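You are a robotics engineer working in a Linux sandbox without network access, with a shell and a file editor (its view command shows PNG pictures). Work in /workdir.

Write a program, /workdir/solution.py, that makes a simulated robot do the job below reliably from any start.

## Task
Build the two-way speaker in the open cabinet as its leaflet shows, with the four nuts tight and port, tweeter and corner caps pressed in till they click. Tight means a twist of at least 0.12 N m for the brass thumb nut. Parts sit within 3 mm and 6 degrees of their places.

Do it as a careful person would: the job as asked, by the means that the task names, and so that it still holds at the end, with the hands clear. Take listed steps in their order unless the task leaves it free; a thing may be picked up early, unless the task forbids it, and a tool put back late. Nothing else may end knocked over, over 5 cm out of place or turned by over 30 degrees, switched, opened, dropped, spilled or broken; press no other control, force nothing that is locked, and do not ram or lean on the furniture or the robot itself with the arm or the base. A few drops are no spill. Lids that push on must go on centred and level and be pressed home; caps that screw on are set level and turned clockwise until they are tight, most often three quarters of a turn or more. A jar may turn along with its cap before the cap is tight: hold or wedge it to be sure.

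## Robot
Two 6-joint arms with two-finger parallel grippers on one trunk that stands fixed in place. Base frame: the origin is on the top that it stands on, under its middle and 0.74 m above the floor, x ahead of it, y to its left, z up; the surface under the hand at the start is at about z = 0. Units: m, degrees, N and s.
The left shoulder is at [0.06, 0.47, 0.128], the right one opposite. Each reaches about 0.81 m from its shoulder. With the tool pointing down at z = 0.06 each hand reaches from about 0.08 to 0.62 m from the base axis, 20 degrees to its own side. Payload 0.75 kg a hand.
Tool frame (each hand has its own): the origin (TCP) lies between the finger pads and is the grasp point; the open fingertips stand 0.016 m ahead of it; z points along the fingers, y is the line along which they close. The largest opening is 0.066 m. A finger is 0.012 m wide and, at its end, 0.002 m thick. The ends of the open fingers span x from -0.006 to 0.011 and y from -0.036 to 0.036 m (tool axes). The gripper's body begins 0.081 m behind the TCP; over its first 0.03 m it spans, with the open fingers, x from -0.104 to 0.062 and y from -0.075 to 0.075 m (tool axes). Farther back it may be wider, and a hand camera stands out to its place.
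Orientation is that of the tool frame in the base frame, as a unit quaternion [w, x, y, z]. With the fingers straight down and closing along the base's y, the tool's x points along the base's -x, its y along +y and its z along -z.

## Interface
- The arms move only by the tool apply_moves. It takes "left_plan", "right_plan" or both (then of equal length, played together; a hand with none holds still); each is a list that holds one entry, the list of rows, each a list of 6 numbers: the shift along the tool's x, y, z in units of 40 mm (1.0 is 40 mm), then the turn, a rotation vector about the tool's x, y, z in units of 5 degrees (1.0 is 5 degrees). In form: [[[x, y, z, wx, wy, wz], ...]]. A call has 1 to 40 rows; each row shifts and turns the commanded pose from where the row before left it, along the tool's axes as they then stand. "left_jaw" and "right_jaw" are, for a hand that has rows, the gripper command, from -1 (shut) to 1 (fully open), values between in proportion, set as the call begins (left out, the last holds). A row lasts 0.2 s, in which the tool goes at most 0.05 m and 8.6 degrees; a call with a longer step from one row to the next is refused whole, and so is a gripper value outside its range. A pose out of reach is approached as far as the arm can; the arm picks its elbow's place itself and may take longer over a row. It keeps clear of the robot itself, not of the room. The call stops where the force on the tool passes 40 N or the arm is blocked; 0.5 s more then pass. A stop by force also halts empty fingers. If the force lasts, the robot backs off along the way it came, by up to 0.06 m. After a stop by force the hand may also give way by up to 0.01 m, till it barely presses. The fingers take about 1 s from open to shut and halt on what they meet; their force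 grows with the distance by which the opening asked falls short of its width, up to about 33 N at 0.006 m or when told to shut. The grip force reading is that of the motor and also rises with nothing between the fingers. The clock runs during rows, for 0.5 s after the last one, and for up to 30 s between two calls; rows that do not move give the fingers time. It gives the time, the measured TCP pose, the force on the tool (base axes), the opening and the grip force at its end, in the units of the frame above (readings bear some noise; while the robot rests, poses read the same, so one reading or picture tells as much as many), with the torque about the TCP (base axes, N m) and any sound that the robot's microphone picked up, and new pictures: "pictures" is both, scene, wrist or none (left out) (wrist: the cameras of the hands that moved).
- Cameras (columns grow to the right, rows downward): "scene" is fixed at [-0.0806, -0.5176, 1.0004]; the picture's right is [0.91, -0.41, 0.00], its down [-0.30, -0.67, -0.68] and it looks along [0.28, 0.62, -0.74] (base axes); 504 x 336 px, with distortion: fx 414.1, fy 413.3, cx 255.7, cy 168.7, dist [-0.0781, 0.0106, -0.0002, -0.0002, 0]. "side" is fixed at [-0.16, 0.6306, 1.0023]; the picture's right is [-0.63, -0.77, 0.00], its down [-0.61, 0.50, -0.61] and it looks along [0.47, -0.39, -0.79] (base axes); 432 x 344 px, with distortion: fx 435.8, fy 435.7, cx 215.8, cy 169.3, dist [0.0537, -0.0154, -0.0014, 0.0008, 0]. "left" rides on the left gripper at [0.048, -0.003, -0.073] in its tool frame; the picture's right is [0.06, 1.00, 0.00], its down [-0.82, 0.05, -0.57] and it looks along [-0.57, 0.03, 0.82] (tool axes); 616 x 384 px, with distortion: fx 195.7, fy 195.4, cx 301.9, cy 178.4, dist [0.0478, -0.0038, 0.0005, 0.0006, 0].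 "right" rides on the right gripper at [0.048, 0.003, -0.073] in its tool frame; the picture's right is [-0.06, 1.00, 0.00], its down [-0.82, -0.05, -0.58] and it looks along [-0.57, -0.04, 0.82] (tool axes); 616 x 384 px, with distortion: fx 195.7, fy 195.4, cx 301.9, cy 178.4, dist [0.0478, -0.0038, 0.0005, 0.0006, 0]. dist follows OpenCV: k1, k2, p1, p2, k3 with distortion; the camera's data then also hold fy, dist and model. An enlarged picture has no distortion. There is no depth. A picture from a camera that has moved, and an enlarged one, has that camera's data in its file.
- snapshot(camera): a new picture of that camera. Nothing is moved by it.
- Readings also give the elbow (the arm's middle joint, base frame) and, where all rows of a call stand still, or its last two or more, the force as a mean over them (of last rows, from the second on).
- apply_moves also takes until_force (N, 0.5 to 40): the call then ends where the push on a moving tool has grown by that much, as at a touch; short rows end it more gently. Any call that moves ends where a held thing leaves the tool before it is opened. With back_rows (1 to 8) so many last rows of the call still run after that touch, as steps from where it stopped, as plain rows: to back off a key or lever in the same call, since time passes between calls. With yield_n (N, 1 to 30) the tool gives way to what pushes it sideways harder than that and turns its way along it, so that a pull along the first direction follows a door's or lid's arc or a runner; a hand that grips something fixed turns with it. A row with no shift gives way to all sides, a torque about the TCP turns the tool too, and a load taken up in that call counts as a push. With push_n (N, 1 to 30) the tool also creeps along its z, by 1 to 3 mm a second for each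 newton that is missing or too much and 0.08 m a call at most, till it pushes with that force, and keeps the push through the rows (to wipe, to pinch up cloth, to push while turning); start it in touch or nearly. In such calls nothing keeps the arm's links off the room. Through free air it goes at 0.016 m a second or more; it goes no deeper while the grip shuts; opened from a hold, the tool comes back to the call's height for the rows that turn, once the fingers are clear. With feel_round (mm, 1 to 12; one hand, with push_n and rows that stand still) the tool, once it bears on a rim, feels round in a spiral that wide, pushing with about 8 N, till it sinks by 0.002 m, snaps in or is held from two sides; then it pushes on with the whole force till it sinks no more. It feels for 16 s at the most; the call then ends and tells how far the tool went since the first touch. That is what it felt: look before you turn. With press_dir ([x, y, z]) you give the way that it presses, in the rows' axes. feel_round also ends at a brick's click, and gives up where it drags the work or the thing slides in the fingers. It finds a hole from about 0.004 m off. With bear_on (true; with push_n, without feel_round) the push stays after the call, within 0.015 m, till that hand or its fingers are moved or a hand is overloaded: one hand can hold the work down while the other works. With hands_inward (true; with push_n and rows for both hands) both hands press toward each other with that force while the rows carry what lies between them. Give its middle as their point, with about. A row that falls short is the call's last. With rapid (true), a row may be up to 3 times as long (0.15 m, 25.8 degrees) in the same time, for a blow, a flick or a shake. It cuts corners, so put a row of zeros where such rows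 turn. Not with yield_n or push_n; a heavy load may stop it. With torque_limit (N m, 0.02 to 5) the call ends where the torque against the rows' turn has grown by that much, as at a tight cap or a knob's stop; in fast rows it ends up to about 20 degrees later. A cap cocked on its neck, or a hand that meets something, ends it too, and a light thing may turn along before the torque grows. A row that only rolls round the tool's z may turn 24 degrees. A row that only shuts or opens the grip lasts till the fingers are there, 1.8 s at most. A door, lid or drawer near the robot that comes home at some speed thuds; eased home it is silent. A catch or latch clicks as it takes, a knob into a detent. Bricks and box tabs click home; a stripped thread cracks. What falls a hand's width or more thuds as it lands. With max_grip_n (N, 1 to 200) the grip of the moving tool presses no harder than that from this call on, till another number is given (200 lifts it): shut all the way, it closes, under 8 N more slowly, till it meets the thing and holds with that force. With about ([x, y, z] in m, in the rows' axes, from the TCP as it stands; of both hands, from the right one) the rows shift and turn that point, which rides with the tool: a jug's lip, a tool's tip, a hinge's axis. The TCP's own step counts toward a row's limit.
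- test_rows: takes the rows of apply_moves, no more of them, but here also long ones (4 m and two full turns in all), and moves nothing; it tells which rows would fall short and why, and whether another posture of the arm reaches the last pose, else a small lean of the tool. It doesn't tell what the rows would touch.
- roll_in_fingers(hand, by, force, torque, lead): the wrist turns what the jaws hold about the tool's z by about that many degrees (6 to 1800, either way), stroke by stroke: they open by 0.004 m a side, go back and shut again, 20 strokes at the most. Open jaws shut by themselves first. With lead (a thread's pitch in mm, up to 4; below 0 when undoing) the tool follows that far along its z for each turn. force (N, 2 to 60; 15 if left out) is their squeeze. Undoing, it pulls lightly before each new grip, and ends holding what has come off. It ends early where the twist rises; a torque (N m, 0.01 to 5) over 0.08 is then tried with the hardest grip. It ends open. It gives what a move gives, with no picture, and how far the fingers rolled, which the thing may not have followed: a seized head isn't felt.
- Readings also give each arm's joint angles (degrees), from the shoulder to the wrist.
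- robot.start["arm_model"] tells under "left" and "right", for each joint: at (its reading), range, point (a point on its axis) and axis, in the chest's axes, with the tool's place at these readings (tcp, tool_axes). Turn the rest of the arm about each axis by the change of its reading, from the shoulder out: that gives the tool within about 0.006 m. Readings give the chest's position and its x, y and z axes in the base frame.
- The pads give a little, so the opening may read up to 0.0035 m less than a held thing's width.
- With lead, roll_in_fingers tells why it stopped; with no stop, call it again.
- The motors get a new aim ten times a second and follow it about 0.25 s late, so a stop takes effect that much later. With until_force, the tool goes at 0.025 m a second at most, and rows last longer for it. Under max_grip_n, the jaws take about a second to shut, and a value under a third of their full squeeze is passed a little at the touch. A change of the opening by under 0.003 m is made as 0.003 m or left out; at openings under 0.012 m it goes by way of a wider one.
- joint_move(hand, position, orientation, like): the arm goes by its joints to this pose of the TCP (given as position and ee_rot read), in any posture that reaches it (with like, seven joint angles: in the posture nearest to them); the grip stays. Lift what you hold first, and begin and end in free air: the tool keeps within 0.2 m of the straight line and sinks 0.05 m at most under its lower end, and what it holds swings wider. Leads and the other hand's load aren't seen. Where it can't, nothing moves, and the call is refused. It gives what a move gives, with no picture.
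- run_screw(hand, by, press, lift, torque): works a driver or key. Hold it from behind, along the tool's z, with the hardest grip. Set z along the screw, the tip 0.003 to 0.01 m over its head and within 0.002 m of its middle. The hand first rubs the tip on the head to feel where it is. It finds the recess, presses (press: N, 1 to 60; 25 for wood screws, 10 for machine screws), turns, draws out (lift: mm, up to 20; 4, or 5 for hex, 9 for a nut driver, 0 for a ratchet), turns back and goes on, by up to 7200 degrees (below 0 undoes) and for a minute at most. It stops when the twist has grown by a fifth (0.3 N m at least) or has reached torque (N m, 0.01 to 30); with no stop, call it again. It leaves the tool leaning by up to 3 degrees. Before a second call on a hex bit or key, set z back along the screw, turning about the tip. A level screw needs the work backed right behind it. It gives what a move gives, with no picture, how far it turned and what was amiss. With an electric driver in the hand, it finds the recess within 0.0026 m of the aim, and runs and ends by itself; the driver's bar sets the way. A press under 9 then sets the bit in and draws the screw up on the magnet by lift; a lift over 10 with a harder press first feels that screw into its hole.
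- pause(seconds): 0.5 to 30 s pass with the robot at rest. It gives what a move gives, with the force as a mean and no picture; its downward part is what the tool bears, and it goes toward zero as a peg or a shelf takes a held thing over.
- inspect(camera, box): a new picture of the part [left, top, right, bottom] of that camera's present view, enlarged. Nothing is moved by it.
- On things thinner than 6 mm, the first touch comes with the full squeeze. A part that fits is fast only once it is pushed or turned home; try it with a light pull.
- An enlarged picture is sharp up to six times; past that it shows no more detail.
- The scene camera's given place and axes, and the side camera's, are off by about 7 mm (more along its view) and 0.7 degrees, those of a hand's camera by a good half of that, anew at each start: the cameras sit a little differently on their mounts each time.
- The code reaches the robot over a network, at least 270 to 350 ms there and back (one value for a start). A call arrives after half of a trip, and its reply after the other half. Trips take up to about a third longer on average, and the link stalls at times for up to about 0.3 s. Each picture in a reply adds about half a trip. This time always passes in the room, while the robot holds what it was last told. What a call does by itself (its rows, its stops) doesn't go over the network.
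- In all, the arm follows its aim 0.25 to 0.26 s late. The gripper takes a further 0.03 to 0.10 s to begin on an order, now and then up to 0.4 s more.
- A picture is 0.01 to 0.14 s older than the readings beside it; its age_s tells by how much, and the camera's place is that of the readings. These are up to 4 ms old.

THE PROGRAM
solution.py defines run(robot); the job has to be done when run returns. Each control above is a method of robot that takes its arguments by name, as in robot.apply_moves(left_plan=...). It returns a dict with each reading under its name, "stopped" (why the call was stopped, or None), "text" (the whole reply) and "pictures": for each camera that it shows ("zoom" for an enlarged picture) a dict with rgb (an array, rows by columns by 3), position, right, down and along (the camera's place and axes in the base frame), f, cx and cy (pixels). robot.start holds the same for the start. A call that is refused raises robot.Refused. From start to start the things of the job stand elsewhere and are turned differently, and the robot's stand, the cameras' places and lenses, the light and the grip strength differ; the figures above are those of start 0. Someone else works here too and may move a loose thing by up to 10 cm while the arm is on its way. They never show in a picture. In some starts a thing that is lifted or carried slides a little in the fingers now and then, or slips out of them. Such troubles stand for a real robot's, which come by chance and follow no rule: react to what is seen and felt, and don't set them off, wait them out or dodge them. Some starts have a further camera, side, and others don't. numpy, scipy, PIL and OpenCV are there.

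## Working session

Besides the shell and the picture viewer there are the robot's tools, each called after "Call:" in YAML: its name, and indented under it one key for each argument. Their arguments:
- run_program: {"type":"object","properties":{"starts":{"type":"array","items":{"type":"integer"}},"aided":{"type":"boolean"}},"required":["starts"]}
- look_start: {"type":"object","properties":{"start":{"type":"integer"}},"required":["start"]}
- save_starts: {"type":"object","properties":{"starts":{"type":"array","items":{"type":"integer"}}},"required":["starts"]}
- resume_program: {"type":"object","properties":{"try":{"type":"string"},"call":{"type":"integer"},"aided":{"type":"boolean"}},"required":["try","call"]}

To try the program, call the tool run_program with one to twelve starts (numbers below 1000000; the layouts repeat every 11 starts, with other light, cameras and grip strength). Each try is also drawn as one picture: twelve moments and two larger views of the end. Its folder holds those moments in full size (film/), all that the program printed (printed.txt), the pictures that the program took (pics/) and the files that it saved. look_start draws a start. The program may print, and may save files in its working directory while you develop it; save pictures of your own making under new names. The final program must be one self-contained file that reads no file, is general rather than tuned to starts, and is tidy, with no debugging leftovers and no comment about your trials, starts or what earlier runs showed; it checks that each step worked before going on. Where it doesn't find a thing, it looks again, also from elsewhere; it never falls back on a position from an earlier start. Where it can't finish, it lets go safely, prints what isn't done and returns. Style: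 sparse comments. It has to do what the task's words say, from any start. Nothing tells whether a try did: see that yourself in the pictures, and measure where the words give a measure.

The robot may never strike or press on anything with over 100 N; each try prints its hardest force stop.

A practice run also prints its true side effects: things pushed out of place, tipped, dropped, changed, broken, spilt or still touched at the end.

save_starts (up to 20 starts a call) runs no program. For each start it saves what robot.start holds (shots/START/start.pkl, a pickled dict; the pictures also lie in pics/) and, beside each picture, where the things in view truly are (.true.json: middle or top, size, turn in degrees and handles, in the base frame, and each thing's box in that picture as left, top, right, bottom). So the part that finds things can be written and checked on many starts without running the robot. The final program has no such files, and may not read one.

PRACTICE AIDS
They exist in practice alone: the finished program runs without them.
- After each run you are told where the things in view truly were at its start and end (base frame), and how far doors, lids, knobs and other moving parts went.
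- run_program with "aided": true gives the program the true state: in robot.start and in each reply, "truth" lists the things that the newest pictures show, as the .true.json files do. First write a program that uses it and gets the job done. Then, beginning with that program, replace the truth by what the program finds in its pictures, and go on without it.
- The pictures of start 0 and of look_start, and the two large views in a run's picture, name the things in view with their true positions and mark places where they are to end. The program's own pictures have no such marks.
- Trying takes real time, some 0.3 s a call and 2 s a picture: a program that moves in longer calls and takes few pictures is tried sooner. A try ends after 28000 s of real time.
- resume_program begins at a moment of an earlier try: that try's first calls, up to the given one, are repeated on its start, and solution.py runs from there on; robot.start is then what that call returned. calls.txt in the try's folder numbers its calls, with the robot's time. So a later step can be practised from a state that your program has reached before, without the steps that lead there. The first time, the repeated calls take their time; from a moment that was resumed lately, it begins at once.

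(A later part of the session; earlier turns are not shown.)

```bash
cd /workdir && ls && wc -l src/*.py dev/*.py && cat dev/e9.py && cat dev/devlog.py
```

```text
__pycache__
build.sh
dev
pics
runs
shots
solution.py
src
start0
    95 src/p0_geo.py
   177 src/p1_arm.py
   189 src/p2_view.py
   233 src/p3_parts.py
   104 src/p3b_spots.py
   231 src/p4_bench.py
   174 src/p5_scout.py
   199 src/p6_hands.py
    96 src/p7_build.py
    43 dev/devlog.py
    26 dev/dimlib.py
    47 dev/dims.py
    25 dev/e1.py
    36 dev/e2.py
    29 dev/e3.py
    40 dev/e4.py
    41 dev/e5.py
    27 dev/e6.py
    13 dev/e7.py
    18 dev/e8.py
    27 dev/e9.py
     8 dev/ed.py
    56 dev/explib.py
    28 dev/kin.py
    28 dev/off.py
    16 dev/show.py
    42 dev/v0.py
   100 dev/v1.py
  2148 total
def main(robot):
    B=resumed(robot,'015_start0/st/0299*'); a=B.left
    for seat in SEATS[6:13]:
        B.fetch(seat.kind)
        if seat.kind is NUT:
            spin=B.best_spin(seat,(0,25)); B.travel(a,B.aim(seat,spin,23)); B.line_up(); a.settle(B.aim(seat,spin,13.5),a.grip[:3,3],.6); log('grip',a.grip[:3,3],spin)
            save_state(B,'nuthover')
            for h in(10,8,6,4,2):
                if B.lower(seat,spin,h,1.)>2.5: break
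            save_state(B,'nutdown')
            for k in range(3):
                r=robot.roll_in_fingers(hand='left',by=360,force=15,lead=1.); a.read(r); a.resync(); log(r['text'][:400].replace('\n',' ')); log((inv(B.cabinet.T)@a.tool@a.grip-seat.T)[:3,3],a.q/DEG,a.opening)
                B.inspect_seat(seat,0)
            return
        spin=B.offer(seat)
        h=seat.entry-5; end=2 if seat.kind is WASHER else -3
        while h>end:
            h=max(h-9,end)
            if B.lower(seat,spin,h,2.5)>2.5: break
        if seat.kind in(TWEETER,PORT):
            for k in range(5):
                a.press(5); log('press',(inv(B.cabinet.T)@a.tool@a.grip-seat.T)[:3,3],a.reply['left_ft_force'],a.opening)
                if a.reply.get('heard'): break
            a.line(shifted(a.tool,UP*.3),free=False,rest=1)
        B.let_go(a,min(a.opening+8,66))
        a.line(shifted(a.tool,UP*HOVER),8,rest=1)
        T=B.inspect_seat(seat,spin); B.fitted.append(Thing(seat.kind,T)); save_state(B,seat.kind.name.split()[-1])


import pickle, time, traceback, os
np.set_printoptions(precision=2, suppress=True, linewidth=200)
_LOG = open('log.txt', 'a')
_T0 = time.time()
_N = dict(keep=0, calls=0, t=0.)
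def log(*a):
    print('[%d %.0fs]' % (_N['calls'], _N['t']), *[round(float(v), 2) if isinstance(v, (float, np.floating)) else v for v in a], file=_LOG, flush=True)
def keep(name, view, **more):
    a = view.arm
    d = dict(jpg=cv2.imencode('.png', view.image)[1], f=view.f, centre=view.centre, k=view.k, stated=view.stated, eye=view.eye, **more)
    if a: d.update(side=a.side, opening=view.opening, mount=a.mount, offset=a.offset, base=a.base, stated_mount=a.stated_mount, screens=view.screens, table=a.table)
    os.makedirs('k', exist_ok=True)
    pickle.dump(d, open('k/%04d_%s.pkl' % (_N['calls'], name), 'wb'))
class Spy:
    def __init__(self, robot): self._r = robot; self.start = robot.start; self.Refused = robot.Refused
    def __getattr__(self, name):
        def call(**k):
            r = getattr(self._r, name)(**k); _N['calls'] += 1; _N['t'] = r.get('time', _N['t'])
            extra = {key: v for key, v in r.items() if not key.startswith(('left', 'right', 'chest')) and not key.startswith('stopped in') and key not in ('time', 'pictures', 'text', 'truth') and v}
            if extra: log('  ~', name, str(extra)[:400])
            return r
        return call
def save_state(B, tag):
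    arms = {a.side: dict(base=a.base, offset=a.offset, mount=a.mount, stated_mount=a.stated_mount, command=a.command, table=a.table, grip=a.grip, held=a.held and a.held.kind.name, mount_samples=a.mount_samples[:8]) for a in (B.left, B.right)}
    os.makedirs('st', exist_ok=True)
    pickle.dump(dict(arms=arms, leaflet=B.leaflet.__dict__, things=[(t.kind.name, t.T) for t in B.things], fitted=[(t.kind.name, t.T) for t in B.fitted], calls=_N['calls'], pics=B.robot.start['pictures']), open('st/%04d_%s.pkl' % (_N['calls'], tag), 'wb'))
    log('=== state', tag)
def load_state(B, f):
    d = pickle.load(open(f, 'rb')); names = {k.name: k for k in KIT + [CABINET]}
    for a in (B.left, B.right):
        s = d['arms'][a.side]; a.__dict__.update(s); a.held = s['held'] and Thing(names[s['held']], np.eye(4))
    B.leaflet.__dict__.update(d['leaflet']); B.things = [Thing(names[n], T) for n, T in d['things']]; B.cabinet = B.things[0]
    B.fitted = [Thing(names[n], T) for n, T in d['fitted']]; B.cabinet.height = 108 if B.has(BAFFLE) else 97; _N['calls'] = d['calls']
def resumed(robot, f):
    f = __import__('glob').glob('/workdir/runs/' + f)[0]
    start = dict(robot.pause(seconds=.5)); start['pictures'] = pickle.load(open(f, 'rb'))['pics']; robot.start = start
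    B = Builder(robot); load_state(B, f); _N['calls'] += 1
    return B
def run(robot):
    try: main(Spy(robot))
    except Exception: log(traceback.format_exc()[-900:]); print('EXC')
```

```bash
cd /workdir && cat src/p0_geo.py src/p1_arm.py src/p2_view.py
```

```text
"""Builds the two-way speaker. Lengths are in mm, angles in radians, poses are 4x4 matrices."""
import cv2
import numpy as np
from scipy.optimize import least_squares
from scipy.spatial.transform import Rotation

DEG = np.pi / 180
UP = np.array([0., 0., 1.])


class Trouble(Exception):
    """A step did not work."""


# ---------------------------------------------------------------- geometry

def rot(vector):
    return cv2.Rodrigues(np.array(vector, float))[0]


def rotvec(R):
    sine = np.array([R[2, 1] - R[1, 2], R[0, 2] - R[2, 0], R[1, 0] - R[0, 1]]) / 2
    if np.trace(R) < 0:
        return Rotation.from_matrix(R).as_rotvec()
    return unit(sine) * np.arctan2(norm(sine), (np.trace(R) - 1) / 2)


def turn(axis, angle):
    i, j = (axis + 1) % 3, (axis + 2) % 3
    R = np.eye(3)
    R[i, i] = R[j, j] = np.cos(angle)
    R[j, i] = np.sin(angle)
    R[i, j] = -R[j, i]
    return R


def pose(p=(0, 0, 0), R=None):
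    T = np.eye(4)
    T[:3, 3] = p
    if R is not None:
        T[:3, :3] = R
    return T


def flat(x, y, z=0., yaw=0.):
    return pose((x, y, z), turn(2, yaw))


def inv(T):
    return pose(-T[:3, :3].T @ T[:3, 3], T[:3, :3].T)


def app(T, points):
    return np.asarray(points, float) @ T[:3, :3].T + T[:3, 3]


def shifted(T, by):
    return pose(T[:3, 3] + by, T[:3, :3])


def nudged(T, step):
    """T moved by a shift and a turn along its own axes."""
    return T @ pose(step[:3], rot(step[3:]))


def gap(A, B):
    """The step that nudges A into B."""
    D = inv(A) @ B
    return np.r_[D[:3, 3], rotvec(D[:3, :3])]


def norm(v):
    return np.linalg.norm(v, axis=-1)


def unit(v):
    return v / (norm(v)[..., None] + 1e-12)


def wrap(angle, period=2 * np.pi):
    return (angle + period / 2) % period - period / 2


def yaw_of(T):
    return np.arctan2(T[1, 0] - T[0, 1], T[0, 0] + T[1, 1])


def tilt_of(T):
    return np.arccos(np.clip(T[2, 2], -1, 1))


def downward(yaw, pitch=0.):
    """Fingers down; the camera sits on the side opposite to yaw, and pitch swings the tips toward it."""
    return turn(2, yaw) @ np.diag([-1., 1., -1.]) @ turn(1, pitch)


# ---------------------------------------------------------------- arm

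UPPER_ARM = np.array([59.55, 0., 300.])
FOREARM, HAND = 300., 200.
JOINT_RANGE = np.array([[-172, -100, 14, -100, 12, -172], [172, 67, 172, 100, 123, 172]]) * DEG
STIFFNESS = np.array([43., 265., 227., 10., 37., 10.]) * 1000
FULL_OPENING = 66.
TIP = 16.


def camera_pose(picture):
    U, _, V = np.linalg.svd(np.array([picture["right"], picture["down"], picture["along"]]).T)
    return pose(np.array(picture["position"]) * 1000, U @ V)


class Arm:
    """One arm. Poses are true ones: the readings corrected by the calibrated base and joint offsets."""

    def __init__(self, robot, side):
        self.robot, self.side = robot, side
        self.sign = 1 if side == "left" else -1
        self.shoulder = np.array([60., 470. * self.sign, 128.])
        self.base, self.offset = np.eye(4), np.zeros(6)
        self.mount_samples = []
        self.sounds = ""
        self.read(robot.start)
        self.mount = self.stated_mount.copy()
        self.command = self.q.copy()
        self.held, self.grip, self.table = None, None, None

    def chain(self, q):
        """Tool pose and Jacobian."""
        m = self.sign
        R1 = turn(2, -m * q[0])
        R2 = R1 @ turn(1, q[1])
        R3 = R2 @ turn(1, q[2])
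        R4 = R3 @ turn(2, -m * q[3])
        R5 = R4 @ turn(1, q[4])
        elbow = self.shoulder + R2 @ UPPER_ARM
        wrist = elbow + FOREARM * R3[:, 2]
        tcp = wrist + HAND * R5[:, 2]
        axes = np.array([-m * UP, R1[:, 1], R1[:, 1], -m * R3[:, 2], R4[:, 1], -m * R5[:, 2]])
        levers = tcp - np.array([self.shoulder, self.shoulder, elbow, wrist, wrist, wrist])
        return pose(tcp, R5 @ turn(2, -m * q[5])), np.r_[np.cross(axes, levers).T, axes.T]

    def angles(self, T):
        w = T[:3, 3] - HAND * T[:3, 2] - self.shoulder
        upper, crook = norm(UPPER_ARM), np.arctan2(UPPER_ARM[0], UPPER_ARM[2])
        bend = np.arccos(np.clip((w @ w - upper ** 2 - FOREARM ** 2) / (2 * upper * FOREARM), -1, 1))
        swing = np.arctan2(w[1], w[0])
        lift = np.arctan2(norm(w[:2]), w[2]) - np.arctan2(FOREARM * np.sin(bend), upper + FOREARM * np.cos(bend))
        M = (turn(2, swing) @ turn(1, lift + bend)).T @ T[:3, :3]
        return np.array([-self.sign * swing, lift - crook, bend + crook, -self.sign * np.arctan2(M[1, 2], M[0, 2]),
                         np.arccos(np.clip(M[2, 2], -1, 1)), -self.sign * np.arctan2(M[2, 1], -M[2, 0])])

    def joints(self, T):
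        return self.angles(inv(self.base) @ T) - self.offset

    def place(self, q):
        return self.base @ self.chain(q + self.offset)[0]

    def reaches(self, T, spare=0.):
        q = self.joints(T)
        stretched = min(q[2], q[2] + self.offset[2]) < 22 * DEG + spare
        return not stretched and bool(((q > JOINT_RANGE[0] + spare) & (q < JOINT_RANGE[1] - spare)).all())

    def bearing(self, point):
        return np.arctan2(point[1] - self.shoulder[1], point[0] - self.shoulder[0])

    @property
    def tool(self):
        return self.place(self.q)

    def read(self, reply):
        q = np.array(reply[self.side + "_joint angles"])[[0, 1, 3, 4, 5, 6]] * DEG
        w, x, y, z = reply[self.side + "_ee_rot"]
        seen = pose(np.array(reply[self.side + "_position"]) * 1000, Rotation.from_quat([x, y, z, w]).as_matrix())
        T, J = self.chain(q)
        miss = np.r_[seen[:3, 3] - T[:3, 3], rotvec(seen[:3, :3] @ T[:3, :3].T)]
        weight = 1 / np.array([.12] * 3 + [.06 * DEG] * 3)
        self.q = q + np.linalg.lstsq(np.r_[J * weight[:, None], np.eye(6) / (.045 * DEG)],
                                     np.r_[miss * weight, np.zeros(6)], rcond=None)[0]
        self.opening = reply[self.side + "_opening"] * 1000
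        self.reply = reply
        if self.side in reply["pictures"]:
            self.mount_samples.append(inv(self.chain(self.q)[0]) @ camera_pose(reply["pictures"][self.side]))
            first = self.mount_samples[0]
            self.stated_mount = nudged(first, np.mean([gap(first, M) for M in self.mount_samples], 0))

    def play(self, q):
        """Friction makes each joint trail its command: the middle and half the width of that lag."""
        far = (norm(self.chain(q)[0][:2, 3] - self.shoulder[:2]) - 350) / 100
        return (np.array([0, -.545 - .41 * far, .07 + .175 * far, 0, -.1 * far, 0]) * DEG,
                np.array([.14, .85 + .18 * far, .39, .16, .22, .17]) * DEG)

    def resync(self):
        self.command = self.q + self.play(self.q)[0]

    def send(self, commands, opening=None, **options):
        """Plays joint commands, one row each. Returns why the robot stopped, if it did."""
        rows, before = [], self.chain(self.command)[0]
        for previous, command in zip([self.command] + commands, commands):
            step = gap(before, self.chain(command)[0])
            parts = int(max(norm(step[:3]) / 46, norm(step[3:]) / (8 * DEG))) + 1
            for k in range(1, parts + 1):
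                after = self.chain(previous + (command - previous) * k / parts)[0]
                step = gap(before, after)
                rows.append(np.round(np.r_[step[:3] / 40, step[3:] / (5 * DEG)], 6).tolist())
                before = after
        if opening is not None:
            options[self.side + "_jaw"] = float(np.clip(2 * opening / FULL_OPENING - 1, -1, 1))
        self.command = commands[-1]
        for k in range(0, len(rows), 40):
            self.read(self.robot.apply_moves(**{self.side + "_plan": [rows[k:k + 40]]}, **options))
            if self.reply["stopped"]:
                self.resync()
                return self.reply["stopped"]
        return None

    def drive(self, path, rest=0, free=True, **options):
        """Follows joint positions, taking up the play wherever a joint turns back."""
        start, at, command = self.q.copy(), self.q.copy(), self.command.copy()
        way, commands = np.zeros(6), []
        for q in path:
            moves = abs(q - at) > .04 * DEG
            way[moves] = np.sign(q - at)[moves]
            at[moves] = q[moves]
            middle, half = self.play(q)
            command = np.where(way != 0, at + middle + way * half, command)
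            commands.append(command)
        stopped = self.send(commands + [command] * rest, **options)
        if free and not stopped:
            middle, half = self.play(self.q)
            lag = np.clip(self.command - self.q, middle - half, middle + half)
            moved = (way != 0) & (abs(self.q - start) > .12 * DEG)
            self.command = self.q + np.where(moved, middle + way * half, lag)
        return stopped

    def along(self, poses, **options):
        return self.drive([self.joints(T) for T in poses], **options)

    def line(self, goal, pace=15., **options):
        return self.along(between(self.tool, goal, pace), **options)

    def settle(self, goal, point=(0, 0, TIP), within=.6, drop=5., tries=4):
        """Brings a point that rides with the tool to its place. Returns the sideways miss.

        The joints follow best while they keep their direction, so every trim is part of a slow descent."""
        for attempt in range(tries):
            for height, pace in ((drop, 5.), (drop * .45, .9), (0, .8)):
                if self.line(shifted(goal, height * UP), pace, rest=1):
                    return np.inf
            miss = app(goal, point) - app(self.tool, point)
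            log('  settle', miss, (self.q - self.joints(goal)) / DEG, self.q / DEG)
            if norm(miss[:2]) < within * (1 + .2 * attempt):
                break
            drop = min(drop, 4.)
        return norm(miss[:2])

    def press(self, force, rows=6, rest=2):
        """Bears straight down with about that many newtons more than now."""
        J = self.chain(self.q + self.offset)[1]
        extra = J[:3].T @ (-force * UP) / STIFFNESS
        return self.send([self.command + extra * min(k / rows, 1) for k in range(1, rows + rest + 1)])

    def jaws(self, opening, **options):
        return self.send([self.command], opening=opening, **options)


def between(A, B, pace):
    """Poses on the straight way from A to B, at most pace mm apart."""
    spin = rotvec(A[:3, :3].T @ B[:3, :3])
    count = int(max(norm(B[:3, 3] - A[:3, 3]) / pace, norm(spin) / (min(pace / 3, 6) * DEG))) + 1
    return [pose(A[:3, 3] + (B[:3, 3] - A[:3, 3]) * k / count, A[:3, :3] @ rot(spin * k / count))
            for k in range(1, count + 1)]


# ---------------------------------------------------------------- pictures and edge fitting

class View:
    """A picture and where it was taken from."""

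    def __init__(self, picture, arm=None):
        self.image = picture["rgb"]
        self.size = np.array(self.image.shape[1::-1])
        self.f = np.array([picture["f"], picture.get("fy", picture["f"])])
        self.centre = np.array([picture["cx"], picture["cy"]], float)
        self.k = np.array(picture.get("dist", np.zeros(5)), float)
        self.stated = camera_pose(picture)
        self.arm, self.blurs, self.screens = arm, {}, []
        if arm:
            self.opening = arm.opening

    @property
    def q(self):
        return self.arm.angles(self.stated @ inv(self.arm.stated_mount))

    @property
    def tool(self):
        return self.arm.place(self.q)

    @property
    def eye(self):
        return self.tool @ self.arm.mount if self.arm else self.stated

    def blurred(self, sigma):
        sigma = 2 ** max(round(np.log2(sigma / .8)), 0) * .8
        if sigma not in self.blurs:
            self.blurs[sigma] = cv2.GaussianBlur(self.image.astype(np.float32), (0, 0), sigma)
        return self.blurs[sigma]

    def sample(self, pixels, sigma):
        grid = pixels.astype(np.float32).reshape(-1, pixels.shape[-2], 2)
        colours = cv2.remap(self.blurred(sigma), grid, None, cv2.INTER_LINEAR, borderMode=cv2.BORDER_REPLICATE)
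        return colours.reshape(pixels.shape[:-1] + (3,))

    def project(self, X):
        z = np.maximum(X[..., 2], 1.)
        x, y = X[..., 0] / z, X[..., 1] / z
        if self.k.any():
            k, r = self.k, np.minimum(x * x + y * y, 6)
            gain = 1 + k[0] * r + k[1] * r * r
            x, y = (x * gain + 2 * k[2] * x * y + k[3] * (r + 2 * x * x),
                    y * gain + k[2] * (r + 2 * y * y) + 2 * k[3] * x * y)
        return np.stack([x, y], -1) * self.f + self.centre

    def shows(self, X, past_fingers=True):
        """Which points, given in the camera's frame, are in the picture and behind neither fingers nor screens."""
        pixels = self.project(X)
        seen = (X[..., 2] > 20) & (pixels > 2).all(-1) & (pixels < self.size - 3).all(-1)
        outlines = list(self.screens)
        if self.arm and past_fingers:
            outlines += [finger_outline(self.opening, side) for side in (-1, 1)]
        slope = X[..., :2] / np.maximum(X[..., 2:], 1.)
        for outline in outlines:
            corners = app(inv(self.arm.mount), outline)
            hull = cv2.convexHull((corners[:, :2] / corners[:, 2:]).astype(np.float32))[:, 0]
            sides = unit(np.roll(hull, -1, 0) - hull)
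            normals = np.c_[sides[:, 1], -sides[:, 0]]
            seen &= (slope @ normals.T - (hull * normals).sum(1)).max(-1) > .012
        return seen


def finger_outline(opening, side):
    points = np.array([[8.2, 0, 16], [8.2, 1.6, 16], [-1.8, 0, 16], [-30, 6, -58], [15.6, 18, -21],
                       [15.6, 250, -21], [-30, 250, -58], [15, 6, -58]])
    return (points + [0, opening / 2, 0]) * [1, side, 1]


def image_frame(view, T, edges):
    """Pixels of edge points, the normals that point to their inner side, and the tangents."""
    X = app(T, edges[:, :3])
    pixels = view.project(X)
    tangents = unit(view.project(X + .1 * edges[:, 3:6] @ T[:3, :3].T) - pixels)
    normals = np.c_[-tangents[:, 1], tangents[:, 0]]
    inward = view.project(X + .1 * edges[:, 6:9] @ T[:3, :3].T) - pixels
    return pixels, normals * np.where((normals * inward).sum(1) < 0, -1, 1)[:, None], tangents


def contrast(change, edges):
    """Colour change across edges: along each edge's own colour direction, or in any direction if it has none."""
    wanted = edges[:, None, 9:12]
    return np.where(wanted.any(-1), (change * wanted).sum(-1), norm(change) / 1.7)


def visible_edges(view, T, model):
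    edges = model(inv(T)[:3, 3])
    return edges[view.shows(app(T, edges[:, :3]), getattr(model, "past_fingers", True))]


def find_edges(view, T, edges, reach):
    """The best edge within reach pixels of each point, and whether there is one."""
    pixels, normals, tangents = image_frame(view, T, edges)
    step = max(1., reach / 8)
    count = int(np.ceil(reach / step)) + 2
    offsets = np.arange(-count, count + 1) * step
    scan = pixels[:, None] + offsets[:, None] * normals[:, None]
    profile = sum(view.sample(scan + k * step * tangents[:, None], .8 * step) for k in (-1.5, 0, 1.5)) / 3
    strength = contrast(profile[:, 2:] - profile[:, :-2], edges)
    middle = strength[:, 1:-1]
    peaks = (middle >= strength[:, 2:]) & (middle >= strength[:, :-2]) & (middle > 2.5)
    merit = np.sqrt(np.clip(middle, 0, 40)) * peaks * np.exp(-.8 * (offsets[2:-2] / reach) ** 2)
    rows, best = np.arange(len(edges)), merit.argmax(1) + 1
    a, b, c = strength[rows, best - 1], strength[rows, best], strength[rows, best + 1]
    found = offsets[best + 1] + step * np.clip(.5 * (a - c) / np.minimum(a - 2 * b + c, -1e-6), -1, 1)
    return pixels + found[:, None] * normals, normals, merit.max(1) > 0


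class Fit:
    """A pose, the share of the model's edges that were found there, and how firmly they fix it."""

    def __init__(self, T, share=0., count=0, information=None):
        self.T, self.share, self.count, self.information = T, share, count, information


def fit(views, model, guess, spread, reach=3., frames=None, start=None):
    """Lays a model's edges onto the pictures. spread is how far the pose may stray from the guess, per axis."""
    frames = frames or [inv(view.eye) for view in views]
    T, prior = guess if start is None else start, np.diag(1 / np.asarray(spread, float) ** 2)
    for width in (reach, reach / 2, reach / 4, 0, 0):
        matches, total = [], 0
        for view, frame in zip(views, frames):
            edges = visible_edges(view, frame @ T, model)
            if len(edges) < 4:
                continue
            scale = view.f[0] / np.median(app(frame @ T, edges[:, :3])[:, 2])
            span = max(width * scale, .45 * scale, 2.)
            found, normals, good = find_edges(view, frame @ T, edges, span)
            matches.append((view, frame, edges[good, :3], found[good], normals[good], span, max(.7, .25 * scale)))
            total += len(edges)
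        if sum(len(match[2]) for match in matches) < 8:
            return Fit(T)
        for _ in range(3):
            information, pull, inliers = np.zeros((6, 6)), np.zeros(6), 0
            for view, frame, points, found, normals, span, slack in matches:
                C = frame @ T
                X = app(C, points)
                pixels = view.project(X)
                miss = ((found - pixels) * normals).sum(1)
                slope = np.stack([((view.project(X + .1 * C[:3, k]) - pixels) * normals).sum(1) * 10
                                  for k in range(3)], 1)
                J = np.c_[slope, np.cross(points, slope)]
                weight = 1 / (1 + (miss / max(slack * .6, span / 5)) ** 2) / slack ** 2
                information += J.T @ (J * weight[:, None])
                pull += J.T @ (miss * weight)
                inliers += int((abs(miss) < slack).sum())
            T = nudged(T, np.linalg.solve(information + prior, pull - prior @ gap(guess, T)))
    return Fit(T, inliers / total, inliers, information)


def hunt(view, model, guess, spread, frame=None, keep=3, draws=700):
    """A random search for poses whose edges show in the picture. Returns the few best ones."""
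    frame = inv(view.eye) if frame is None else frame
    edges = visible_edges(view, frame @ guess, model)
    if len(edges) < 8:
        return [guess]
    edges = edges[::len(edges) // 110 + 1]
    scale = view.f[0] / np.median(app(frame @ guess, edges[:, :3])[:, 2])
    stray = max(max(spread[:2]), spread[5] * norm(edges[:, :2]).mean() * (spread[5] > 0))
    random, steps, C = np.random.default_rng(0), np.zeros((1, 6)), frame @ guess
    for shrink in (1, .4, .2, .1):
        blur = float(np.clip(stray * shrink * scale / 5, 1, 2.5 * scale + 1))
        noise = random.normal(size=(draws * (2 if shrink == 1 else 1), 6)) * spread * shrink
        steps = np.r_[steps, steps[random.integers(len(steps), size=len(noise))] + noise]
        turns = (C[:3, :3] @ Rotation.from_rotvec(steps[:, 3:]).as_matrix()).astype(np.float32)
        X = (turns @ edges[:, :3].T).transpose(2, 0, 1) + app(C, steps[:, :3])
        pixels = view.project(X)
        tangents = unit(view.project(X + .1 * (turns @ edges[:, 3:6].T).transpose(2, 0, 1)) - pixels)
        inward = view.project(X + .1 * (turns @ edges[:, 6:9].T).transpose(2, 0, 1)) - pixels
        across = unit(inward - tangents * (inward * tangents).sum(-1, keepdims=True)) * 1.2 * blur
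        change = view.sample(pixels + across, blur) - view.sample(pixels - across, blur)
        merit = np.tanh(contrast(change, edges) / 14).mean(0) - .01 * ((steps / spread) ** 2).sum(1) / 2
        steps = steps[np.argsort(-merit)[:20]]
    poses = []
    for T in (nudged(guess, step) for step in steps):
        if all(norm(app(T, edges[:, :3]) - app(other, edges[:, :3])).max() > 1.5 for other in poses):
            poses.append(T)
    return poses[:keep]


def locate(views, model, guess, spread, reach=2., frames=None):
    spread = np.asarray(spread, float)
    starts = [guess] + hunt(views[0], model, guess, spread, frames and frames[0])
    return max((fit(views, model, guess, spread, reach, frames, T) for T in starts), key=lambda found: found.share)
```

```bash
cd /workdir && cat src/p3_parts.py src/p3b_spots.py
```

```text
# ---------------------------------------------------------------- the parts

# An edge is a row: point, tangent, inward direction, and the colour change on going inward (zero: any change).
ANY = np.zeros(3)
LIGHTER = np.array([.33, .34, .33])
YELLOWER = np.array([.9, .3, -1.2])
REDDER = np.array([1., -.3, -.8])
GREENER = np.array([-1., 1., -.3])

PINS = [(x, y) for y in (-100., 100.) for x in (-60., 60.)]
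STUDS = [(x, y - 40) for y in (-38., 38.) for x in (-38., 38.)]
WOOFER_HOLE, TWEETER_HOLE, PORT_HOLE = (0., -40.), (-28., 62.), (32., 62.)


def segment(a, b, inward, tint, count):
    a, b = np.array(a, float), np.array(b, float)
    points = a + (np.arange(count)[:, None] + .5) / count * (b - a)
    return np.c_[points, np.tile(np.r_[unit(b - a), inward, tint], (count, 1))]


def rim(shape, z, tint, at=(0, 0), count=32, trim=0.):
    """The edge of a level disc (shape is its radius) or rectangle (its half sides)."""
    if np.isscalar(shape):
        angles = np.arange(count) * 2 * np.pi / count
        out = np.c_[np.cos(angles), np.sin(angles), np.zeros(count)]
        edges = np.c_[shape * out, np.cross(UP, out), -out, np.tile(tint, (count, 1))]
    else:
        x, y = shape
        across = max(int(count * x / (x + y) / 2), 3)
        edges = np.vstack([segment((trim - x, s * y, 0), (x - trim, s * y, 0), (0, -s, 0), tint, across)
                           for s in (-1, 1)] +
                          [segment((s * x, trim - y, 0), (s * x, y - trim, 0), (-s, 0, 0), tint,
                                   max(count // 2 - across, 3)) for s in (-1, 1)])
    edges[:, :3] += (*at, z)
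    return edges


def facing(edges, eye):
    """Whether the outer side of the upright wall at each edge is turned to the eye."""
    return ((eye - edges[:, :3]) * edges[:, 6:9]).sum(1) < 0


def flanks(radius, bottom, top, eye, tint, at=(0, 0), count=5):
    """The two sides of an upright cylinder's outline."""
    to_eye = eye[:2] - at
    if norm(to_eye) < radius + .35 * abs(eye[2] - top) * min(1, 3 / (top - bottom)):
        return np.zeros((0, 12))
    angles = np.arctan2(to_eye[1], to_eye[0]) + np.array([-1, 1]) * np.arccos(radius / norm(to_eye))
    return np.vstack([segment((*(at + radius * out), bottom), (*(at + radius * out), top), (*-out, 0), tint, count)
                      for out in np.c_[np.cos(angles), np.sin(angles)]])


def solid(shape, bottom, top, eye, tint, at=(0, 0), count=32, trim=0., crease=False):
    """The outline of a disc or box, and if asked the crease between its top and its sides."""
    upper, lower = rim(shape, top, tint, at, count, trim), rim(shape, bottom, tint, at, count, trim)
    near = facing(upper, eye)
    upper[near, 9:12] = ANY
    edges = [upper if crease else upper[~near], lower[near]]
    if np.isscalar(shape) and top - bottom > 4:
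        edges.append(flanks(shape, bottom, top, eye, tint, at, 3))
    return np.vstack(edges)


def rounded(shape, height, radius, eye, tint):
    """The outline of a box with rounded edges."""
    edges = solid(np.subtract(shape, radius), radius, height - radius, eye, tint, count=64, trim=1)
    inward = unit(np.cross(edges[:, 3:6], eye - edges[:, :3]))
    inward *= np.sign((inward * (UP * height / 2 - edges[:, :3])).sum(1))[:, None]
    edges[:, :3] -= radius * inward
    edges[:, 6:9] = inward
    return edges


def covered(edges, eye, shape, z, at=(0, 0)):
    """Whether the sight line to each edge passes through a level disc or rectangle above it."""
    points = edges[:, :3]
    hit = points[:, :2] + (eye - points)[:, :2] * (z - points[:, 2:]) / (eye[2] - points[:, 2:]) - at
    inside = norm(hit) < shape if np.isscalar(shape) else (abs(hit) < shape).all(1)
    return inside & (points[:, 2] < z)


def beside(edges, eye, shape, z, at=(0, 0)):
    return edges[~covered(edges, eye, shape, z, at)]


def bore(radius, bottom, top, eye, tint, at=(0, 0), count=32):
    """The outline of what is seen through a hole."""
    upper, lower = rim(radius, top, tint, at, count), rim(radius, bottom, tint, at, count)
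    return np.vstack([upper[facing(upper, eye)], lower[covered(lower, eye, radius - .1, top, at)]])


def finger_edges(opening):
    def model(eye):
        edges = []
        for side in (-1, 1):
            half = opening / 2
            edges += [segment((8.23, side * (half + 1.53), 16), (15.4, side * (half + 17.5), -20), (-1, 0, 0),
                              -LIGHTER, 16),
                      segment((8.23, side * (half - .07), 16), (-1.8, side * (half - .07), 16), (0, side, 0),
                              -LIGHTER, 8),
                      segment((-1.8, side * (half - .07), 16), (-16.04, side * (half + 3.93), -24), (0, side, 0),
                              -LIGHTER, 16)]
        return np.vstack(edges)
    model.past_fingers = False
    return model


def cabinet_rim(eye):
    return np.vstack([rim((69.9, 109.8), 80, YELLOWER, count=80, trim=12), rim((61., 101.), 80, -LIGHTER, count=80, trim=12)])


def cabinet_edges(eye):
    inner = []
    for side in (-1, 1):
        inner += [rim(6.2, 12, -YELLOWER, (side * 39, -48), 12),
                  rim((21.1, 33.1), 14.6, -LIGHTER, (side * 26, 60), 20, 3),
                  rim((24.2, 36.2), 14.6, LIGHTER, (side * 26, 60), 20, 5)]
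    inner = np.vstack(inner)
    return np.vstack([cabinet_rim(eye), inner[covered(inner, eye, (60, 100), 80)]])


def baffle_edges(eye):
    holes = [(40., WOOFER_HOLE, 48), (17.5, TWEETER_HOLE, 24), (16.4, PORT_HOLE, 24)]
    return np.vstack([solid((70., 110.), 0, 8, eye, -YELLOWER, count=72, trim=4)] +
                     [bore(radius, 0, 8, eye, YELLOWER, at, count) for radius, at, count in holes])


def board_edges(eye):
    plate = np.vstack([solid((46., 28.), 0, 1.6, eye, GREENER, count=64, trim=2)] +
                      [bore(3.26, 0, 1.6, eye, -GREENER, (x, 0), 12) for x in (-39, 39)])
    return np.vstack([beside(beside(plate, eye, 18, 24.5), eye, 18, 13), solid(17., 22.65, 24.5, eye, ANY)])


def block_edges(eye):
    return rounded((20, 32), 30, 2.5, eye, .5 * LIGHTER - .6 * YELLOWER)


def brace_edges(eye):
    return rounded((60.5, 6), 30, 2.3, eye, REDDER)


def tweeter_edges(eye):
    lower = rim(24.95, 15.5, ANY)
    return np.vstack([rim(24.95, 22.5, -YELLOWER), lower[facing(lower, eye)], rim(14.85, 23.5, -LIGHTER)])


def port_edges(eye):
    tube = np.vstack([solid(15.7, 1, 37, eye, -LIGHTER), flanks(15.7, 4, 24, eye, -LIGHTER)])
    throat = rim(13.4, 44.2, YELLOWER)
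    return np.vstack([rim(20.93, 48.1, -YELLOWER), beside(tube, eye, 22, 40), throat[~facing(throat, eye)]])


def woofer_edges(eye):
    return np.vstack([beside(rim((46.9, 46.9), 45, ANY, count=64, trim=2), eye, 42.5, 49),
                      solid(41.75, 45, 49, eye, -LIGHTER), beside(rim(32.6, 45.2, YELLOWER), eye, 12, 52)] +
                     [rim(3.33, 45, ANY, (x, y + 40), 12) for x, y in STUDS])


def washer_edges(eye):
    return np.vstack([solid(8., 0, 5, eye, REDDER, crease=True), rim(3.3, 5, -LIGHTER, count=12)])


def nut_edges(eye):
    return np.vstack([solid(10.6, 3.2, 12, eye, .7 * YELLOWER + .4 * LIGHTER, crease=True), rim(2.8, 12, -LIGHTER, count=12)])


def cap_edges(eye):
    return solid(9., 0, 12.1, eye, -YELLOWER)


class Kind:
    """shape is a radius or two half sides. It looks the same after a turn by period (0: after any turn).

    The fingertips take it at hold, closing along that frame's y on a part of it that is width wide."""

    def __init__(self, name, shape, height, edges=None, period=0., count=0, hold=None, width=0.):
        self.name, self.shape, self.height, self.edges, self.period = name, shape, height, edges, period
        self.count, self.hold, self.width = count, hold, width

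    def turns(self, fine=15 * DEG):
        return np.arange(0, 2 * np.pi - 1e-6, self.period or fine)


CABINET = Kind("cabinet", (70, 110), 97, cabinet_edges, 2 * np.pi)
BAFFLE = Kind("baffle", (70, 110), 28, baffle_edges, 2 * np.pi, 1, flat(-17, 21.9, 1.6, 15.35 * DEG), 48.3)
WOOFER = Kind("woofer", (47, 47), 56, woofer_edges, np.pi / 2, 1, flat(0, 0, 36), 20)
BOARD = Kind("crossover", (46, 28), 25, board_edges, np.pi, 1, flat(0, 0, 16), 34)
BLOCK = Kind("damping block", (20, 32), 30, block_edges, np.pi, 2, flat(0, 0, 22.5, np.pi / 2), 40)
BRACE = Kind("brace", (60.5, 6), 30, brace_edges, np.pi, 1, flat(0, 0, 19), 12)
TWEETER = Kind("tweeter", 25., 27, tweeter_edges, 0, 1, flat(0, 0, 17), 50)
PORT = Kind("port", 21., 48, port_edges, 0, 1, flat(0, 0, 42), 42)
NUT = Kind("thumb nut", 10.6, 12, nut_edges, 0, 4, flat(0, 0, 5), 21.2)
WASHER = Kind("washer", 8., 5, washer_edges, 0, 4, flat(0, 0, 1.2), 16)
CAP = Kind("corner cap", 9., 13, cap_edges, 0, 4, flat(0, 0, 4.5), 18)
KIT = [BAFFLE, WOOFER, BOARD, BLOCK, BRACE, TWEETER, PORT, NUT, WASHER, CAP]


def plain(model):
    """The model for any background: its edges may change colour in any way."""
    return lambda eye: model(eye) * (np.arange(12) < 9)


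def moved(model, T):
    """The model of something that stands at T."""
    def placed(eye):
        edges = model(app(inv(T), eye))
        return np.c_[app(T, edges[:, :3]), edges[:, 3:6] @ T[:3, :3].T, edges[:, 6:9] @ T[:3, :3].T, edges[:, 9:]]
    return placed


class Thing:
    def __init__(self, kind, T, view=None):
        self.kind, self.T, self.view = kind, T, view
        self.height, self.failed = kind.height, []

    def corners(self, T=None, margin=0.):
        """Points round its foot and its top."""
        shape = np.add(self.kind.shape, margin)
        ring = rim(shape, 0, ANY, count=8)[:, :2] * 1.08 if np.isscalar(shape) else \
            np.array([(x, y) for x in (-1, 0, 1) for y in (-1, 0, 1) if x or y]) * shape
        return app(self.T if T is None else T, [(x, y, z) for z in (0, self.height) for x, y in ring])

    def distance(self, points):
        local, shape = app(inv(self.T), points), self.kind.shape
        if np.isscalar(shape):
            aside = norm(local[..., :2]) - shape
        else:
            beyond = abs(local[..., :2]) - shape
            aside = norm(np.maximum(beyond, 0)) + np.minimum(beyond.max(-1), 0)
        above = np.maximum(local[..., 2] - self.height, -local[..., 2])
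        return np.hypot(np.maximum(aside, 0), np.maximum(above, 0)) + np.minimum(np.maximum(aside, above), 0)


# ---------------------------------------------------------------- finding things by their colours

# A paint is a range of lightness, red over green and green over blue, all as logarithms relative to the table.
WOOD = (-1.3, .05, .11), (.5, .25, .42)
DARK = (-9, -.2, -.3), (-.45, .02, -.04)
GREY = (-.5, -.17, -.32), (.5, -.03, -.11)
WHITE = (-.02, -.1, -.14), (.8, .02, -.025)
GREEN = (-1.5, -2, -.2), (.3, -.17, .6)
BRASS = (-1, -.12, .33), (.6, .21, 2)
ORANGE = (-1, .23, .1), (.6, 1, 2)
BEECH = (-.8, .11, .1), (.3, .23, .36)
GLARE = (.12, -.16, -.05), (.9, .2, .6)
SHADOW = (-9, -1, -1), (-.35, 1, 2)


def outline(shape, at=(0, 0), count=16):
    return rim(shape, 0, ANY, at, count)[:, :2]


HOLES = np.vstack([outline(33., WOOFER_HOLE), outline(10., TWEETER_HOLE, 8), outline(10., PORT_HOLE, 8)])

# A pattern is a list of terms: paints, whether they must be there or not, a height, and points at that height.
PATTERNS = {
    CABINET: [([WOOD], 1, 80, np.r_[outline((62, 102), count=48), outline((35, 70), count=24)]),
              ([WOOD], -1, 80, outline((84, 124), count=48))],
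    BOARD: [([GREEN], 1, 2, np.array([(x, y) for x in (-10, 0, 10) for y in (-24, 24)] +
                                     [(x, y) for x in (-42, 42) for y in (-8, 8)])),
            ([GREEN], -1, 2, outline((52, 34), count=32)), ([DARK, GREY], 1, 24, outline(11.))],
    BLOCK: [([WHITE], 1, 30, np.r_[outline((16, 28), count=24), outline((6, 16))]),
            ([WHITE], -1, 30, outline((29, 41), count=32))],
    BRACE: [([BEECH], 1, 30, outline((55, 2), count=48)), ([BEECH], -1, 30, outline((68, 24), count=48))],
    BAFFLE: [([DARK], 1, 20, np.r_[outline((65, 105), count=48), outline(46., WOOFER_HOLE)]), ([DARK], -1, 20, HOLES),
             ([DARK], -1, 20, outline((78, 118), count=48))],
    TWEETER: [([GREY], 1, 22, outline(20.)), ([DARK], 1, 25, outline(8.)), ([GREY], -1, 22, outline(33.))],
    PORT: [([DARK], 1, 48, np.r_[outline(18.), outline(13.)]), ([DARK], -1, 48, outline(27.))],
    WOOFER: [([BRASS], 1, 42, outline(26.)), ([DARK], 1, 49, outline(38.)),
             ([GREY], 1, 45, np.array([(a * x, b * y) for a in (-1, 1) for b in (-1, 1) for x, y in ((43, 30), (30, 43))]))],
    WASHER: [([ORANGE], 1, 5, outline(5.6)), ([ORANGE], -1, 5, outline(12.5))],
    NUT: [([BRASS, GLARE], 1, 12, outline(7.)), ([BRASS], -1, 12, outline(17.)), ([SHADOW, BRASS], 1, 12, np.zeros((1, 2)))],
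    CAP: [([GREY], 1, 13, np.r_[outline(6.), outline(2.5, count=4)]), ([GREY, DARK], -1, 13, outline(16.))],
}
WORKSPACE = (-20, -230), (730, 680)


def shades(colours):
    r, g, b = np.moveaxis(np.log(colours + 8), -1, 0)
    return np.stack([(r + g + b) / 3, r - g, g - b], -1)


def lattice(low, high, step):
    xs, ys = (np.arange(a, b, step, dtype=np.float32) for a, b in zip(low, high))
    return np.stack(np.meshgrid(xs, ys, np.float32(0), indexing="ij"), -1)[:, :, 0]


def table_shade(views):
    """The most common colour of the bench in these pictures."""
    grid = lattice((60, -200), (540, 420), 6)
    seen = []
    for view in views:
        X = app(inv(view.eye), grid)
        seen.append(shades(view.sample(view.project(X), .8))[view.shows(X)])
    seen = np.concatenate(seen)
    scaled = seen[::len(seen) // 1500 + 1] / [.22, .025, .035]
    near = norm(scaled[:, None] - scaled) < 1
    lit = scaled[:, 0] > np.median(scaled[:, 0]) - .5
    return scaled[near[(near.sum(1) * lit).argmax()]].mean(0) * [.22, .025, .035]


def spots(view, table, kind, area=WORKSPACE, lift=0., most=8):
    """Where the kind's pattern shows in a picture: scores up to 1 and poses, the best first."""
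    step = 2 if np.max(kind.shape) < 65 else 4
    margin = np.max(kind.shape) + 24
    low, high = np.array(area[0]) - margin, np.array(area[1]) + margin
    coarse = lattice(low, high, 20)
    coarse = coarse[view.shows(app(inv(view.eye), coarse + UP * lift))]
    if len(coarse) < 2:
        return []
    grid, layers = lattice(np.maximum(coarse.min(0)[:2] - 20, low), np.minimum(coarse.max(0)[:2] + 20, high), step), []
    for paints, sign, z, _ in PATTERNS[kind]:
        X = app(inv(view.eye), grid + UP * (z + lift))
        shade = shades(view.sample(view.project(X), .8)) - table
        inside = [(np.minimum(shade - low, high - shade) / (.1, .02, .025)).min(-1) for low, high in paints]
        layers.append((sign * np.clip(np.max(inside, 0), -1, 1) * view.shows(X)).astype(np.float32))
    yaws = np.arange(0, kind.period, min(6 / np.max(kind.shape), .2) * step / 2) if kind.period else [0.]
    scores = []
    for yaw in yaws:
        terms = []
        for layer, (_, _, _, points) in zip(layers, PATTERNS[kind]):
            cells = np.rint(points @ turn(2, yaw)[:2, :2].T / step).astype(int)
            reach = abs(cells).max()
            kernel = np.zeros((2 * reach + 1,) * 2, np.float32)
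            np.add.at(kernel, tuple((cells + reach).T), 1 / len(cells))
            terms.append(cv2.filter2D(layer, -1, kernel, borderType=cv2.BORDER_CONSTANT))
        scores.append((np.mean(terms, 0) + np.min(terms, 0)) / 2)
    best = np.max(scores, 0) * ((grid[..., :2] > area[0]) & (grid[..., :2] < area[1])).all(-1)
    found = []
    while len(found) < most and best.max() > .2:
        i, j = np.unravel_index(best.argmax(), best.shape)
        near = norm(grid - grid[i, j]) < 1.5 * np.min(kind.shape) + 8
        x, y, _ = grid[near & (best > best[i, j] - .04)].mean(0)
        found.append((best[i, j], flat(x, y, lift, yaws[np.argmax([score[i, j] for score in scores])])))
        best[near] = 0
    return found
```

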